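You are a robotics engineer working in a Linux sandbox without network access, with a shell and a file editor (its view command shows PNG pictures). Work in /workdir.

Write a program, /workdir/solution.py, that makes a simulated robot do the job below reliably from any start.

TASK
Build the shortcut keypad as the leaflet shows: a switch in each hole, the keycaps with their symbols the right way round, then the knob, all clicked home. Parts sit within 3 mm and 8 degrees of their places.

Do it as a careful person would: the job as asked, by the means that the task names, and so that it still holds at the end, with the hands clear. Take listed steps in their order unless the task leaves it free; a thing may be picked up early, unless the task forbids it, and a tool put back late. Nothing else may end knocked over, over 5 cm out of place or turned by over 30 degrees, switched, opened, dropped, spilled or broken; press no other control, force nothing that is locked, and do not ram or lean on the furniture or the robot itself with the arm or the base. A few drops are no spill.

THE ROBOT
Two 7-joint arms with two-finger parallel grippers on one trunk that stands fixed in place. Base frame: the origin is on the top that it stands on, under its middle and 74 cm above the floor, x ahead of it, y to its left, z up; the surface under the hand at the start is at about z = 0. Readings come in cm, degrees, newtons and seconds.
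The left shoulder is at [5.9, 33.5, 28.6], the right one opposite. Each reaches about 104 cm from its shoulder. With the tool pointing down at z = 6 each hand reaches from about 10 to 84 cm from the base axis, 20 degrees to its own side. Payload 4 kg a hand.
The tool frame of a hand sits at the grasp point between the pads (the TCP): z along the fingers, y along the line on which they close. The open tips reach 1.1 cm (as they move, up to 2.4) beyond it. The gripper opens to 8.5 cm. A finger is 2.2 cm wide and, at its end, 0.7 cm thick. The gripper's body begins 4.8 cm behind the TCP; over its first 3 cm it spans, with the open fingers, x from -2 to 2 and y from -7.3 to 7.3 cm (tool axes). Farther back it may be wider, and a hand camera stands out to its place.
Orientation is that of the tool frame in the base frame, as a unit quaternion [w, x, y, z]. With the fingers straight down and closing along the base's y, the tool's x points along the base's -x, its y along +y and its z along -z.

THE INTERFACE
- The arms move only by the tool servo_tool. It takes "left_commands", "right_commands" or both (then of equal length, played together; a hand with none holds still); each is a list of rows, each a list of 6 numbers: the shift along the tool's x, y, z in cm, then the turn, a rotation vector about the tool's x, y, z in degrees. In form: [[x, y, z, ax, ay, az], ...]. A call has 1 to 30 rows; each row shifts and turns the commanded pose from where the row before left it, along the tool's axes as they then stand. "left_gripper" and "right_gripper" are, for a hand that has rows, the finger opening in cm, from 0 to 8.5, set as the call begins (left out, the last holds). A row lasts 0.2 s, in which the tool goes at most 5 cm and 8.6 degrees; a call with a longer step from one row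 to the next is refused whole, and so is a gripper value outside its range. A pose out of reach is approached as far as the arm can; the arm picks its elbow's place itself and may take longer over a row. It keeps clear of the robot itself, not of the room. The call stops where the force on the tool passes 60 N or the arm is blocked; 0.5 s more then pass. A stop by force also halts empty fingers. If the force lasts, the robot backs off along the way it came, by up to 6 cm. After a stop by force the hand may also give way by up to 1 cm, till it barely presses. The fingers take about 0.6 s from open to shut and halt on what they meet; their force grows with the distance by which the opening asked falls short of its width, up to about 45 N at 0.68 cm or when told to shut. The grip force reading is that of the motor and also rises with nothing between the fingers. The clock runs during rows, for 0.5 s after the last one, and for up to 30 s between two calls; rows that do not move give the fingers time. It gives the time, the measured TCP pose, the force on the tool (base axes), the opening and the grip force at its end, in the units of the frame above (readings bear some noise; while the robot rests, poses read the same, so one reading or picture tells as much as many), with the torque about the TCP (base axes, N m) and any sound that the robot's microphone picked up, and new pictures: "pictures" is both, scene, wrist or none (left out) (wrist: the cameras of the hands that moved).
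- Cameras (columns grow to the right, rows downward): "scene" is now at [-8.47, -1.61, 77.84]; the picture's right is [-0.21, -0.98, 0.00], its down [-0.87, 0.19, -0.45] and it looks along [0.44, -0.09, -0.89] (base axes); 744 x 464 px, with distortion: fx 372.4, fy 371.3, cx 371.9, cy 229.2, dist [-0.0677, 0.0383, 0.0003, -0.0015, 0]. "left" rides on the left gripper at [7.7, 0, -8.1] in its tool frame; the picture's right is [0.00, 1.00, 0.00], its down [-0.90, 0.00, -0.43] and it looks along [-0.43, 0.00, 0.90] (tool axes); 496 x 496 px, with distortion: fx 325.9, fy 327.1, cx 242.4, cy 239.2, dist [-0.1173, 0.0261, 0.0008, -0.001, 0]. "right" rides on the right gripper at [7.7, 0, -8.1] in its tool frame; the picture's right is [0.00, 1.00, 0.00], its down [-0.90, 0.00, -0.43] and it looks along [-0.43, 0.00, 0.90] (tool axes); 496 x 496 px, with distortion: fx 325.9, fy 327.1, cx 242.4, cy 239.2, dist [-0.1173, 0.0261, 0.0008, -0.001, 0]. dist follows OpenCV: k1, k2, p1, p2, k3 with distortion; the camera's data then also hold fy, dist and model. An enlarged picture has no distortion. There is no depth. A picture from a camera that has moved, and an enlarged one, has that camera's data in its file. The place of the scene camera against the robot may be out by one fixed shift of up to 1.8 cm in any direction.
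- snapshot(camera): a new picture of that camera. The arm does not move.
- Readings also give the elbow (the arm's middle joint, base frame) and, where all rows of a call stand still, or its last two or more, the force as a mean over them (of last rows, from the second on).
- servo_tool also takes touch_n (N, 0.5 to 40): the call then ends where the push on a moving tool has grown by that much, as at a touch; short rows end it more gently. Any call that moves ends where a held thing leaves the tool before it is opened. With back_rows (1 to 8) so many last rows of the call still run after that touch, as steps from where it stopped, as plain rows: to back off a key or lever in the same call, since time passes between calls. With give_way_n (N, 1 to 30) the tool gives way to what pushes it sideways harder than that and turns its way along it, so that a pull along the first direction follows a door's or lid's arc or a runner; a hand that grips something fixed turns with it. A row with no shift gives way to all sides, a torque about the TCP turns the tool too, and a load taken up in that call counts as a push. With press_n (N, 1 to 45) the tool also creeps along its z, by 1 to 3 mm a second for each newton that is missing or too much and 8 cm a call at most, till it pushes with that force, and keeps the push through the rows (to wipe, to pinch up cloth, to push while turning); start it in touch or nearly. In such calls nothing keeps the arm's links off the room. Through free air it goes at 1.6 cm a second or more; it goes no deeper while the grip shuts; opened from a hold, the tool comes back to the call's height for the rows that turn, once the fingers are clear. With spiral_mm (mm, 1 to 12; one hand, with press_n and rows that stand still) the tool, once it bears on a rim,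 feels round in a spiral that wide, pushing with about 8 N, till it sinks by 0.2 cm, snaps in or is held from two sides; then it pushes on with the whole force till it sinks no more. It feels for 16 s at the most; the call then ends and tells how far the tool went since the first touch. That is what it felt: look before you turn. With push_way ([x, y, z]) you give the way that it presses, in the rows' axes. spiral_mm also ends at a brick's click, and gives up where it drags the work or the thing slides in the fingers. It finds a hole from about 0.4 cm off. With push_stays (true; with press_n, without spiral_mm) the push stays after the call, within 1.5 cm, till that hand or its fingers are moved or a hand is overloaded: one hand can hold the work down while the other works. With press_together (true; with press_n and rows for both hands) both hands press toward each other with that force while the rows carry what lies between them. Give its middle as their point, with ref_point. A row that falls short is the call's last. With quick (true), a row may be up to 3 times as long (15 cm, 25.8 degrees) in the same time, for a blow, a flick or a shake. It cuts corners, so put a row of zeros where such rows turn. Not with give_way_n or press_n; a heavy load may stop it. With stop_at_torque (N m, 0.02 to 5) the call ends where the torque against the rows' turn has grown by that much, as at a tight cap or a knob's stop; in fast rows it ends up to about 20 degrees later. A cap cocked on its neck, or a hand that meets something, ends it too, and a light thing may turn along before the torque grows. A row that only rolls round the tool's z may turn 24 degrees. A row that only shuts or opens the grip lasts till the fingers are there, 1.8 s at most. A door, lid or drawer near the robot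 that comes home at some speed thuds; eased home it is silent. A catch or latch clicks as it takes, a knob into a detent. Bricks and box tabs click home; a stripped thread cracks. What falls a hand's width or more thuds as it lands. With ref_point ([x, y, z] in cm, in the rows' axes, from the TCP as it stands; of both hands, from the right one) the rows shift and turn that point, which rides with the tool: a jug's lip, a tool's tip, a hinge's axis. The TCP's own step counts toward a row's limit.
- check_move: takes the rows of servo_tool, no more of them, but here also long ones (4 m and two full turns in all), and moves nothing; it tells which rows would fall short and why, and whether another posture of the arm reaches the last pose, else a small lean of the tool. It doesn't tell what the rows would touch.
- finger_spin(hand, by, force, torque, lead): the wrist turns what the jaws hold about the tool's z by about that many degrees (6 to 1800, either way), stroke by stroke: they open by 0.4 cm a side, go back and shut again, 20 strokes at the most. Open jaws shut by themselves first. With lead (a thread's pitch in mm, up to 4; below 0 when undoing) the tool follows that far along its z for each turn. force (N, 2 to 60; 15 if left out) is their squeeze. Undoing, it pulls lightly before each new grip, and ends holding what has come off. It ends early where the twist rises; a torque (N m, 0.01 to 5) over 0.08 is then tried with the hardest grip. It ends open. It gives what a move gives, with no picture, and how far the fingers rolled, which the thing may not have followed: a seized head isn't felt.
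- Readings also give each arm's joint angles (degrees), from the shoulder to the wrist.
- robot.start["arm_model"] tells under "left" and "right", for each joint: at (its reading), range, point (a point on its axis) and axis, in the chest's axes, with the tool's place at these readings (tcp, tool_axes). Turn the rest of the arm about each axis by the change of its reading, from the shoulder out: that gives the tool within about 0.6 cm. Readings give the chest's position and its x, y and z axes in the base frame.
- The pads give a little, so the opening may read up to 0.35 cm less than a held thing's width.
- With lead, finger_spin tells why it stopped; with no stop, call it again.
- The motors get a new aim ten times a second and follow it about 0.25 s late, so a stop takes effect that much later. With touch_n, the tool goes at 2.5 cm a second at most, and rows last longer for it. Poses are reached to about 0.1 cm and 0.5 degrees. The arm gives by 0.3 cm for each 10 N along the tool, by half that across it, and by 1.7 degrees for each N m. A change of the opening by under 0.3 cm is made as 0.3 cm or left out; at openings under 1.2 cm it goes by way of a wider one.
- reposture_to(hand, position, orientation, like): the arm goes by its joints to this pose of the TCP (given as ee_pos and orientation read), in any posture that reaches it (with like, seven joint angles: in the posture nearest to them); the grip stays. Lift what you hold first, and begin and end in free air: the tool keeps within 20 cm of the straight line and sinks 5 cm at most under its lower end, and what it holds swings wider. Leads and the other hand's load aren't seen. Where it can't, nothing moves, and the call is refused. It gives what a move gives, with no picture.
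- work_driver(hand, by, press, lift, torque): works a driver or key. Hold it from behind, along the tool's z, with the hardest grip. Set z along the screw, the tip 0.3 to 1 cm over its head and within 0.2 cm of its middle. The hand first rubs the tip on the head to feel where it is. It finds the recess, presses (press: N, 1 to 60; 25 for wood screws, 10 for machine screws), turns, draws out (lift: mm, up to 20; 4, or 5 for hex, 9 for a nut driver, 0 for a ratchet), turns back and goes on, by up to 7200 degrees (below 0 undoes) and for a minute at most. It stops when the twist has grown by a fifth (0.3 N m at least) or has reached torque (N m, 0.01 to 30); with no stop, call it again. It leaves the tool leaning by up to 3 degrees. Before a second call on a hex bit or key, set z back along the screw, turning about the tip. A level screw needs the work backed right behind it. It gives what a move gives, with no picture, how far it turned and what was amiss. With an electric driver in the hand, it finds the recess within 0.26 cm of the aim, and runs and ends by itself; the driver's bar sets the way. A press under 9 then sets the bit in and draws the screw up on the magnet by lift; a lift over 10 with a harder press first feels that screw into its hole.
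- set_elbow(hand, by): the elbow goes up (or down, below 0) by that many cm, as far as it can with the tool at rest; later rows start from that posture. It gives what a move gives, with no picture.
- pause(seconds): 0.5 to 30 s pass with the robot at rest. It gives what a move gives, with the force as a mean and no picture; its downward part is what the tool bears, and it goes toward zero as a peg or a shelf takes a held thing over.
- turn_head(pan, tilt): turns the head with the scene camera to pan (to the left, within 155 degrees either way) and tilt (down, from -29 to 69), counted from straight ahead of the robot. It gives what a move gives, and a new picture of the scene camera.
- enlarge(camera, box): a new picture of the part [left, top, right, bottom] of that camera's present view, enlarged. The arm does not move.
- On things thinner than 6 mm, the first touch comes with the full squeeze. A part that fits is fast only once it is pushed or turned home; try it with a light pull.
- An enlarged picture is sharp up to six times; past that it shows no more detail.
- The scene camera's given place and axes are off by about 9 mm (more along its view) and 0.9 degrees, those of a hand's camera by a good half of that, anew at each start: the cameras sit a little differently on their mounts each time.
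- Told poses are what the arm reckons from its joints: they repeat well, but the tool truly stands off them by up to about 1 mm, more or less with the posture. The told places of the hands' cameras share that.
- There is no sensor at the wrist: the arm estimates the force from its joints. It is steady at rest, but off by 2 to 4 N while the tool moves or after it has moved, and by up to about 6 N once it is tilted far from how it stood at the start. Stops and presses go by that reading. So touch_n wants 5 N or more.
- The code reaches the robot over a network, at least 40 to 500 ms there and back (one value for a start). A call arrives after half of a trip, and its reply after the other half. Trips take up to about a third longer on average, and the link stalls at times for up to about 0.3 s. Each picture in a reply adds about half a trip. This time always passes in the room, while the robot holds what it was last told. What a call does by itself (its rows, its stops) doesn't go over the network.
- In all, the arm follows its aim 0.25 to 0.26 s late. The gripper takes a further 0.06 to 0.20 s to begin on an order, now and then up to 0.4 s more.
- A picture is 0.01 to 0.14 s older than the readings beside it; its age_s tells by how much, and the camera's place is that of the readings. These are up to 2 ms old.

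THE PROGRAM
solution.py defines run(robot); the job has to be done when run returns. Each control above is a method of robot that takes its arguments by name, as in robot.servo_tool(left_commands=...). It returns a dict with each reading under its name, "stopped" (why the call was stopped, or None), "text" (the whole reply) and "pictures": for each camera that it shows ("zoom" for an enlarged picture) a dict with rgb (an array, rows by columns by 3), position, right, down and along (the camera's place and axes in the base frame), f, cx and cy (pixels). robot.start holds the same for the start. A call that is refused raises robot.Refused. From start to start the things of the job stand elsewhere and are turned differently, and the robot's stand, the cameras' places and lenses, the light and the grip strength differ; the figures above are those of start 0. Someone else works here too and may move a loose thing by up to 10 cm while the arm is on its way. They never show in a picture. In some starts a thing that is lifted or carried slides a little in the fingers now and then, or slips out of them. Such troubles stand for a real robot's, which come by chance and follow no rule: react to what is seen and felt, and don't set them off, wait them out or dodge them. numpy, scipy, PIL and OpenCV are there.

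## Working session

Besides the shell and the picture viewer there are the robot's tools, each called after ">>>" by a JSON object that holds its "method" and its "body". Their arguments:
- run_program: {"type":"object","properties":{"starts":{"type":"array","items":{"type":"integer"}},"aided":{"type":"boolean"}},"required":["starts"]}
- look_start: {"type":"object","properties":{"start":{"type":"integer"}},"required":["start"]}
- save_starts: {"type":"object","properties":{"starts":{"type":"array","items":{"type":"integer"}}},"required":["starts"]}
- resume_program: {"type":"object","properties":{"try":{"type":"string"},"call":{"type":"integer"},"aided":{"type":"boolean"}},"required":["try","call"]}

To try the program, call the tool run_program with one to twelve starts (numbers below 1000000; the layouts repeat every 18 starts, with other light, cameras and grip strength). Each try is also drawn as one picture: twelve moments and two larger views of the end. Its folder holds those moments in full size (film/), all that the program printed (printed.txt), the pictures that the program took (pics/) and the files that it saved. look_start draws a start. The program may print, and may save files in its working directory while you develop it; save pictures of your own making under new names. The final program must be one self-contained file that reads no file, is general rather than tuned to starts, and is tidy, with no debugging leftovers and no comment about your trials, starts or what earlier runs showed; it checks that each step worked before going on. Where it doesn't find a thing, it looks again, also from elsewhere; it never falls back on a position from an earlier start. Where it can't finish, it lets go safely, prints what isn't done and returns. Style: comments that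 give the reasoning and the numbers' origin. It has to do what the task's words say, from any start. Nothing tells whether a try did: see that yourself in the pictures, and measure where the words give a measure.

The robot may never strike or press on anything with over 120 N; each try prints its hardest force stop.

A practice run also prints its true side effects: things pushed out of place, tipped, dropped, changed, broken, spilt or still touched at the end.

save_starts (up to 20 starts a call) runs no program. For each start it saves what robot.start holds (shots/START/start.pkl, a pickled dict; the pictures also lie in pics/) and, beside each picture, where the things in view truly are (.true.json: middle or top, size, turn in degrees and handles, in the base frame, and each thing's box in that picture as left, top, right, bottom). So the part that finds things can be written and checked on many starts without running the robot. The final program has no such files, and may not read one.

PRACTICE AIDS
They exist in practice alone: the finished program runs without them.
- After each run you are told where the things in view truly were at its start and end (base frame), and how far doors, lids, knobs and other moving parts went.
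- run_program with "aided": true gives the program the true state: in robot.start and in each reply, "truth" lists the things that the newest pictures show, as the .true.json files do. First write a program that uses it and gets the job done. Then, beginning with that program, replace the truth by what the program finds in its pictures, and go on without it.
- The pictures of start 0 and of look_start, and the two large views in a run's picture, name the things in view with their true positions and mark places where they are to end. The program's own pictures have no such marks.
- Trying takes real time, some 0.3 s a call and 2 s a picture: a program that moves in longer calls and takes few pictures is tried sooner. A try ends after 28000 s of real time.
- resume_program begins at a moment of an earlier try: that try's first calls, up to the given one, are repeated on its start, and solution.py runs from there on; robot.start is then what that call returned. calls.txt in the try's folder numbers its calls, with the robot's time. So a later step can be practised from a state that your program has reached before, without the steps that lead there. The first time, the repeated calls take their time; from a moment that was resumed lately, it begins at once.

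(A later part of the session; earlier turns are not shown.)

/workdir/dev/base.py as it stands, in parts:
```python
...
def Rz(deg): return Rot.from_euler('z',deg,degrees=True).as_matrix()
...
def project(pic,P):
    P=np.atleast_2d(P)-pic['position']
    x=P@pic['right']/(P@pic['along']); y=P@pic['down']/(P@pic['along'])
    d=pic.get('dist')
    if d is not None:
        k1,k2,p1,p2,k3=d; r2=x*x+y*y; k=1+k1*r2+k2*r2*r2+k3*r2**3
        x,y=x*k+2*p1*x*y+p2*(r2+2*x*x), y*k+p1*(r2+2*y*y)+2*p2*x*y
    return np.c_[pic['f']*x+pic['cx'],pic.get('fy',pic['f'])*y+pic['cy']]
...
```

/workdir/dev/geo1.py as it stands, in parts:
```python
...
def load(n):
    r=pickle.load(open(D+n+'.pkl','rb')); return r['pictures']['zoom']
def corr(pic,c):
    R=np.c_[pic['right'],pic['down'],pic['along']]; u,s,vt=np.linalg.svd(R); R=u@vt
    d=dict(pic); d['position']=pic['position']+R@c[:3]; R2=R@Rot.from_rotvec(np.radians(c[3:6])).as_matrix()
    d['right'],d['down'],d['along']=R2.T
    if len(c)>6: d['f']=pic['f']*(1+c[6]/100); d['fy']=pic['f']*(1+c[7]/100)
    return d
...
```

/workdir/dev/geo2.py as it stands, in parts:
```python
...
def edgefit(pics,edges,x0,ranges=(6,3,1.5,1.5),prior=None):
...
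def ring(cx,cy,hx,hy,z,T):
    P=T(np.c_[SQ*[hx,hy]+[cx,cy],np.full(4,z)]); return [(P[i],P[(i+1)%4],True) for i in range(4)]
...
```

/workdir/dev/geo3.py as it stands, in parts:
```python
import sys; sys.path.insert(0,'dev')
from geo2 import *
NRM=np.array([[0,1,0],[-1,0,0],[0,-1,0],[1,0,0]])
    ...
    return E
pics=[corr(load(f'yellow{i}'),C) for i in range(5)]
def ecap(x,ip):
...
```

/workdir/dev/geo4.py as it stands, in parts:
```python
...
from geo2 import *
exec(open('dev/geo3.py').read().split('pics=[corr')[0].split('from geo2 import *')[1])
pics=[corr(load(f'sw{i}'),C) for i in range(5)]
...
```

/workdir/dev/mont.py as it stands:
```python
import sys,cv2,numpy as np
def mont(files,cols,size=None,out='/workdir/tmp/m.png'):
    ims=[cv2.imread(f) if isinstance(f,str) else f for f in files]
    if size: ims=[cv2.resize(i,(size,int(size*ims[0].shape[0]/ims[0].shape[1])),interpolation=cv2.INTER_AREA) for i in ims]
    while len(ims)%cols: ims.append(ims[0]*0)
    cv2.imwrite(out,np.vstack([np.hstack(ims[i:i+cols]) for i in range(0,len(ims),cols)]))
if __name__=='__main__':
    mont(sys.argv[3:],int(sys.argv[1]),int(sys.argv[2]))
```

View /workdir/tmp/m.png

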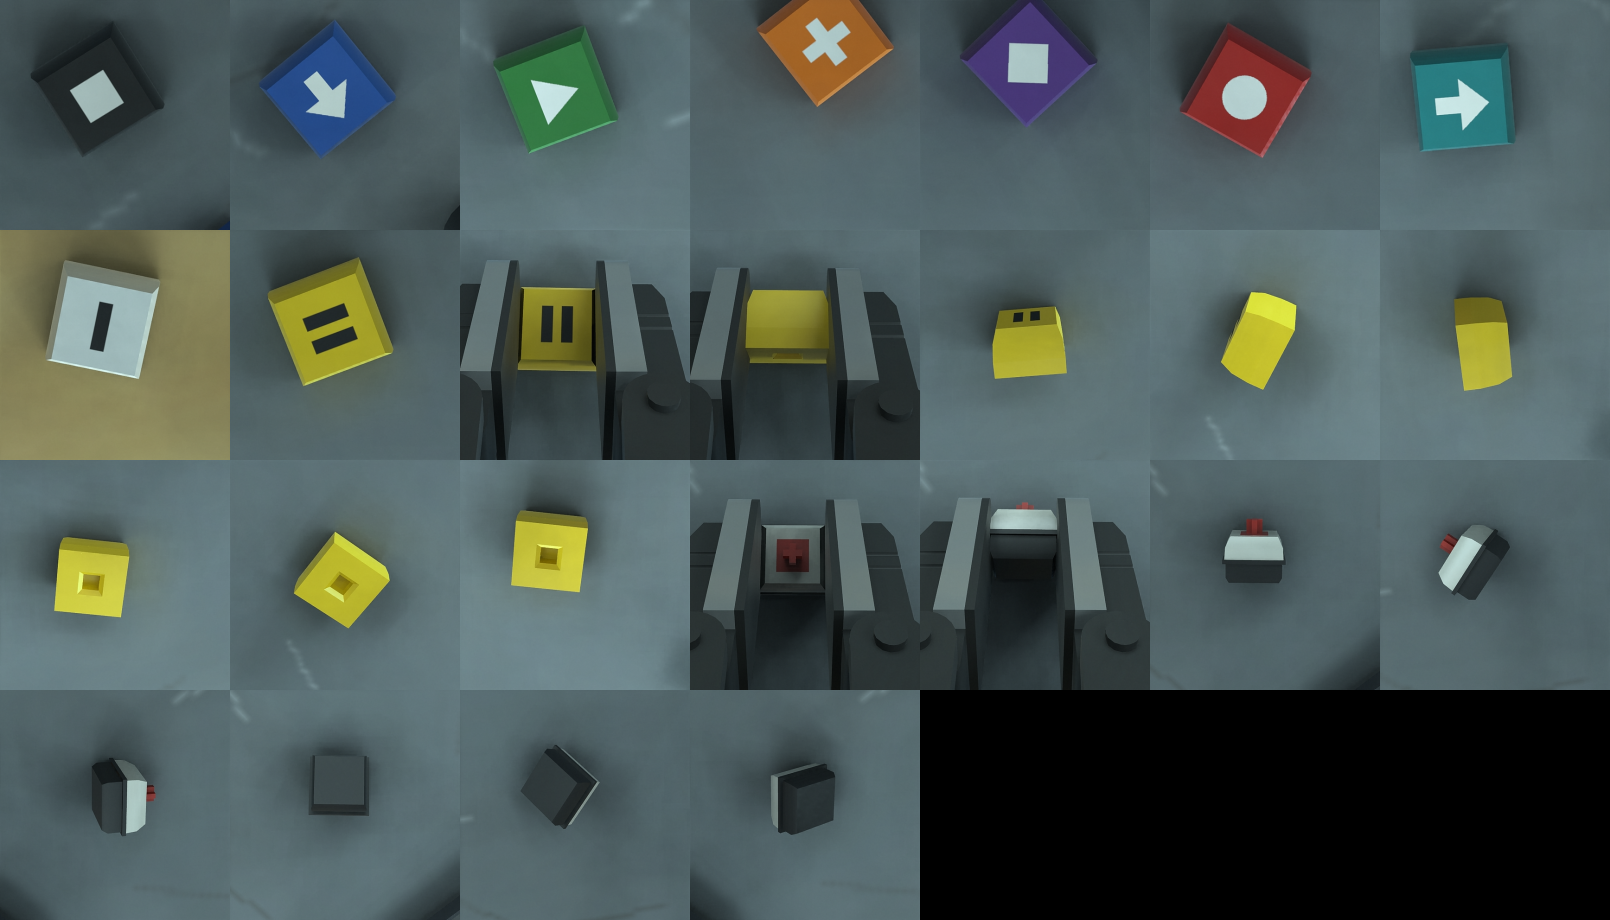

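```bash
cd /workdir; cat > dev/geo5.py <<'EOF'
import sys; sys.path.insert(0,'dev')
from geo2 import *
import geo1
exec(open('dev/geo3.py').read().split('pics=[corr')[0].split('from geo2 import *')[1])
geo1.D='runs/008_start0/'
def flat(p,c,yaw,half,res):
    g=np.mgrid[half:-half-1e-9:-res,-half:half+1e-9:res]; P=np.c_[g[1].ravel(),g[0].ravel(),np.zeros(g[0].size)]@Rz(yaw).T+c
    return cv2.remap(p['rgb'],*project(p,P).reshape(*g[0].shape,2).astype(np.float32).transpose(2,0,1),cv2.INTER_CUBIC)
caps=dict(white=(48.2,-19.1,148),red=(36.6,-21.2,-140),green=(23.4,-24.2,91),orange=(22.2,-15.7,18),purple=(24.0,-10.5,25),yellow=(33.1,-10.2,1),teal=(37.2,-4.7,-18),black=(32.5,-.5,-78),blue=(37,.6,-71))
out=[]
for n,(x,y,yaw) in caps.items():
    p=corr(load('cap_'+n),C)
    f=flat(p,[x,y,1.33],0,1.0,.02).astype(float); col=np.median(f.reshape(-1,3),axis=0)
    e=lambda x,ip: ring(0,0,.75,.75,1.327,lambda P:P@Rz(x[2]).T+[x[0],x[1],0])
    g=cv2.GaussianBlur(p['rgb'].astype(np.float32),(0,0),1.5); G=np.hypot(cv2.Sobel(g,-1,1,0),cv2.Sobel(g,-1,0,1)).sum(2)
    f=flat(p,[x,y,1.33],0,1.0,.02).astype(float); m=np.linalg.norm(f-col,axis=2)>90; k,l,st,ce=cv2.connectedComponentsWithStats(m.astype(np.uint8))
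    best=None
    t=np.linspace(-.7,.7,12); Q=np.concatenate([np.c_[t,0*t+s] for s in(.75,-.75)]+[np.c_[0*t+s,t] for s in(.75,-.75)])
    for dy in np.arange(-12,13,3):
        for ox in np.arange(-.5,.51,.025):
            for oy in np.arange(-.5,.51,.025):
                U=np.clip(project(p,np.c_[Q,0*Q[:,0]]@Rz(yaw+dy).T+[x+ox,y+oy,1.327]).round().astype(int),0,495); s=np.sqrt(G[U[:,1],U[:,0]]).sum()
                if best is None or s>best[0]: best=(s,x+ox,y+oy,yaw+dy)
    xx=edgefit([p],e,best[1:],ranges=(4,2,2))
    F=flat(p,[xx[0],xx[1],1.327],xx[2],.8,.005); out.append(F[:,:,::-1])
    col=np.median(F[30:60,30:290].reshape(-1,3),axis=0); d=np.linalg.norm(F-col,axis=2)[20:-20,20:-20]; m=(d>d.max()*.48).astype(np.uint8)
    sym=np.median(F[20:-20,20:-20][cv2.erode(m,np.ones((9,9)))>0],axis=0)
    print(n,xx.round(2),col,sym)
    for c in cv2.findContours(m,cv2.RETR_EXTERNAL,cv2.CHAIN_APPROX_NONE)[0]:
        if len(c)>100: a=cv2.approxPolyDP(c,4,True)[:,0]; print('   ',(np.c_[a[:,0]-140,140-a[:,1]]*.005).round(2).tolist(), 'area',round(cv2.contourArea(c)*.005**2,3))
import mont; mont.mont(out,9,150)
EOF
python3 dev/geo5.py | grep -v "^n "
```

```text
white [ 48.1  -19.09 148.22] [160. 186. 186.] [33. 41. 42.]
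    [[-0.43, 0.12], [-0.43, -0.12], [0.42, -0.12], [0.42, 0.12]] area 0.205
red [  36.43  -21.26 -139.97] [132.  43.  41.] [181. 207. 207.]
    [[-0.06, 0.4], [-0.2, 0.34], [-0.3, 0.26], [-0.37, 0.14], [-0.4, -0.05], [-0.34, -0.19], [-0.26, -0.3], [-0.14, -0.36], [0.05, -0.39], [0.2, -0.34], [0.32, -0.22], [0.39, -0.06], [0.39, 0.06], [0.32, 0.22], [0.22, 0.33], [0.1, 0.38]] area 0.483
green [ 23.22 -24.21  90.75] [ 51. 120.  67.] [198. 228. 227.]
    [[-0.3, 0.42], [-0.3, -0.42], [0.42, -0.01]] area 0.306
orange [ 22.19 -15.3   17.86] [158.  97.  39.] [174. 200. 200.]
    [[-0.12, 0.52], [-0.12, 0.22], [-0.43, 0.2], [-0.44, -0.04], [-0.14, -0.04], [-0.12, -0.35], [0.12, -0.36], [0.12, -0.06], [0.42, -0.04], [0.44, 0.2], [0.14, 0.2], [0.12, 0.51]] area 0.372
    [[-0.44, 0.7], [-0.7, 0.7], [-0.7, 0.36]] area 0.043
purple [ 23.96 -10.34  23.07] [ 70.  56. 115.] [171. 197. 197.]
    [[-0.0, 0.48], [-0.48, -0.0], [0.0, -0.48], [0.48, 0.0]] area 0.468
yellow [ 33.03 -10.22   0.9 ] [165. 162.  40.] [33. 40. 41.]
    [[0.1, 0.38], [0.1, -0.38], [0.34, -0.39], [0.34, 0.38]] area 0.186
    [[-0.33, 0.38], [-0.34, -0.38], [-0.1, -0.39], [-0.1, 0.38]] area 0.185
teal [ 37.12  -5.   -15.1 ] [ 41. 123. 127.] [200. 229. 228.]
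    [[0.0, 0.48], [-0.45, -0.02], [-0.15, -0.02], [-0.14, -0.46], [0.15, -0.46], [0.16, -0.04], [0.46, -0.02]] area 0.363
black [ 32.07  -0.98 -78.16] [52. 64. 67.] [160. 183. 181.]
    [[-0.7, 0.7], [-0.7, 0.06], [-0.06, 0.06], [-0.06, 0.7]] area 0.404
blue [ 36.85   0.59 -70.85] [ 37.  74. 136.] [177. 202. 199.]
    [[0.0, 0.48], [-0.45, -0.02], [-0.16, -0.02], [-0.14, -0.46], [0.15, -0.46], [0.15, -0.03], [0.46, -0.02]] area 0.362
```

View /workdir/tmp/m.png

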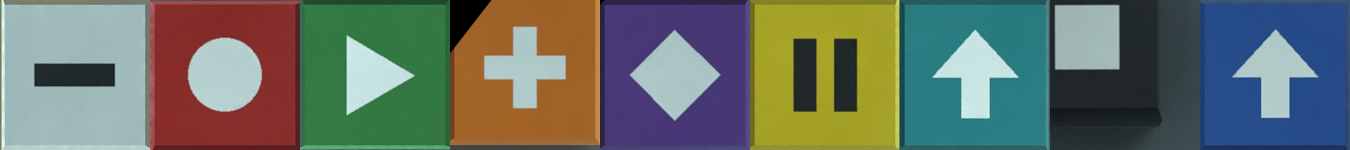

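View /workdir/runs/003_start8/scene.png

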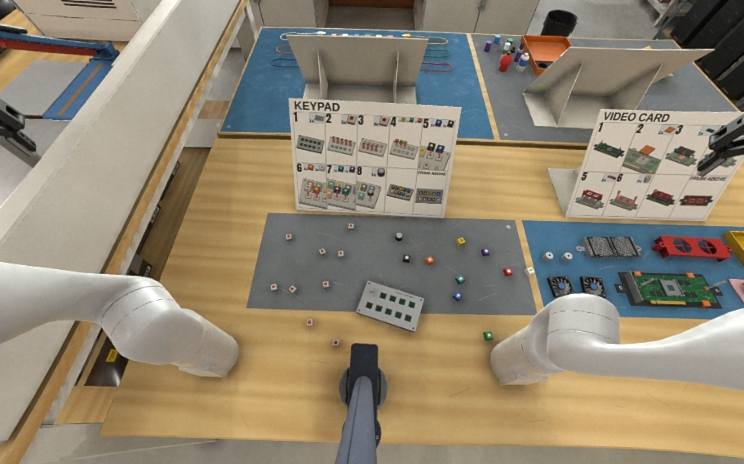

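```bash
cd /workdir; cat > dev/geo6.py <<'EOF'
import sys; sys.path.insert(0,'dev')
from geo2 import *
def sheet(x,u,v):  # u along the foot edge from its middle, v up the sheet
    t=np.radians(x[5]); return (np.c_[u,v*np.sin(t),x[6]+v*np.cos(t)])@Rz(x[2]).T+[x[0],x[1],0]
def corners(x): return sheet(x,np.array([-.5,.5,-.5,.5])*x[3],np.array([1,1,0,0])*x[4])
for st,n,U in ((8,'scene',[(289,99),(461,108),(295,213),(448,218)]),(8,'scene',[(603,109),(755,115),(565,216),(707,221)])):
    p=pickle.load(open(f'runs/003_start{st}/{n}.pkl','rb'))['pictures']['scene']
    s=least_squares(lambda x:(project(p,corners(np.r_[x,0.2]))-U).ravel(),[43,-20,-90,35,24,20]); print(s.x.round(1),np.abs(s.fun).max())
p=pickle.load(open('runs/002_start0/a_leaf.pkl','rb'))['pictures']['zoom']
s=least_squares(lambda x:(project(p,corners(np.r_[x,0.2]))-[(45,28),(674,26),(185,436),(698,431)]).ravel(),[43,10,-90,35,24,20]); print(s.x.round(2),np.abs(s.fun).max())
x=np.r_[s.x,.2]; v,u=np.mgrid[x[4]:0:-.04,-x[3]/2:x[3]/2:.04]
cv2.imwrite('tmp/m.png',cv2.remap(p['rgb'],*project(p,sheet(x,u.ravel(),v.ravel())).reshape(*u.shape,2).astype(np.float32).transpose(2,0,1),cv2.INTER_CUBIC)[:,:,::-1])
EOF
python3 dev/geo6.py
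```

```text
[ 46.2   0.3 -93.2  44.7  30.9  36.3] 1.3772505896216671
[ 45.3 -79.  -94.   39.4  29.7  37.1] 5.482905967485749
[  49.74   16.56 -101.53   43.3    30.98   29.34] 0.7578363609299004
```

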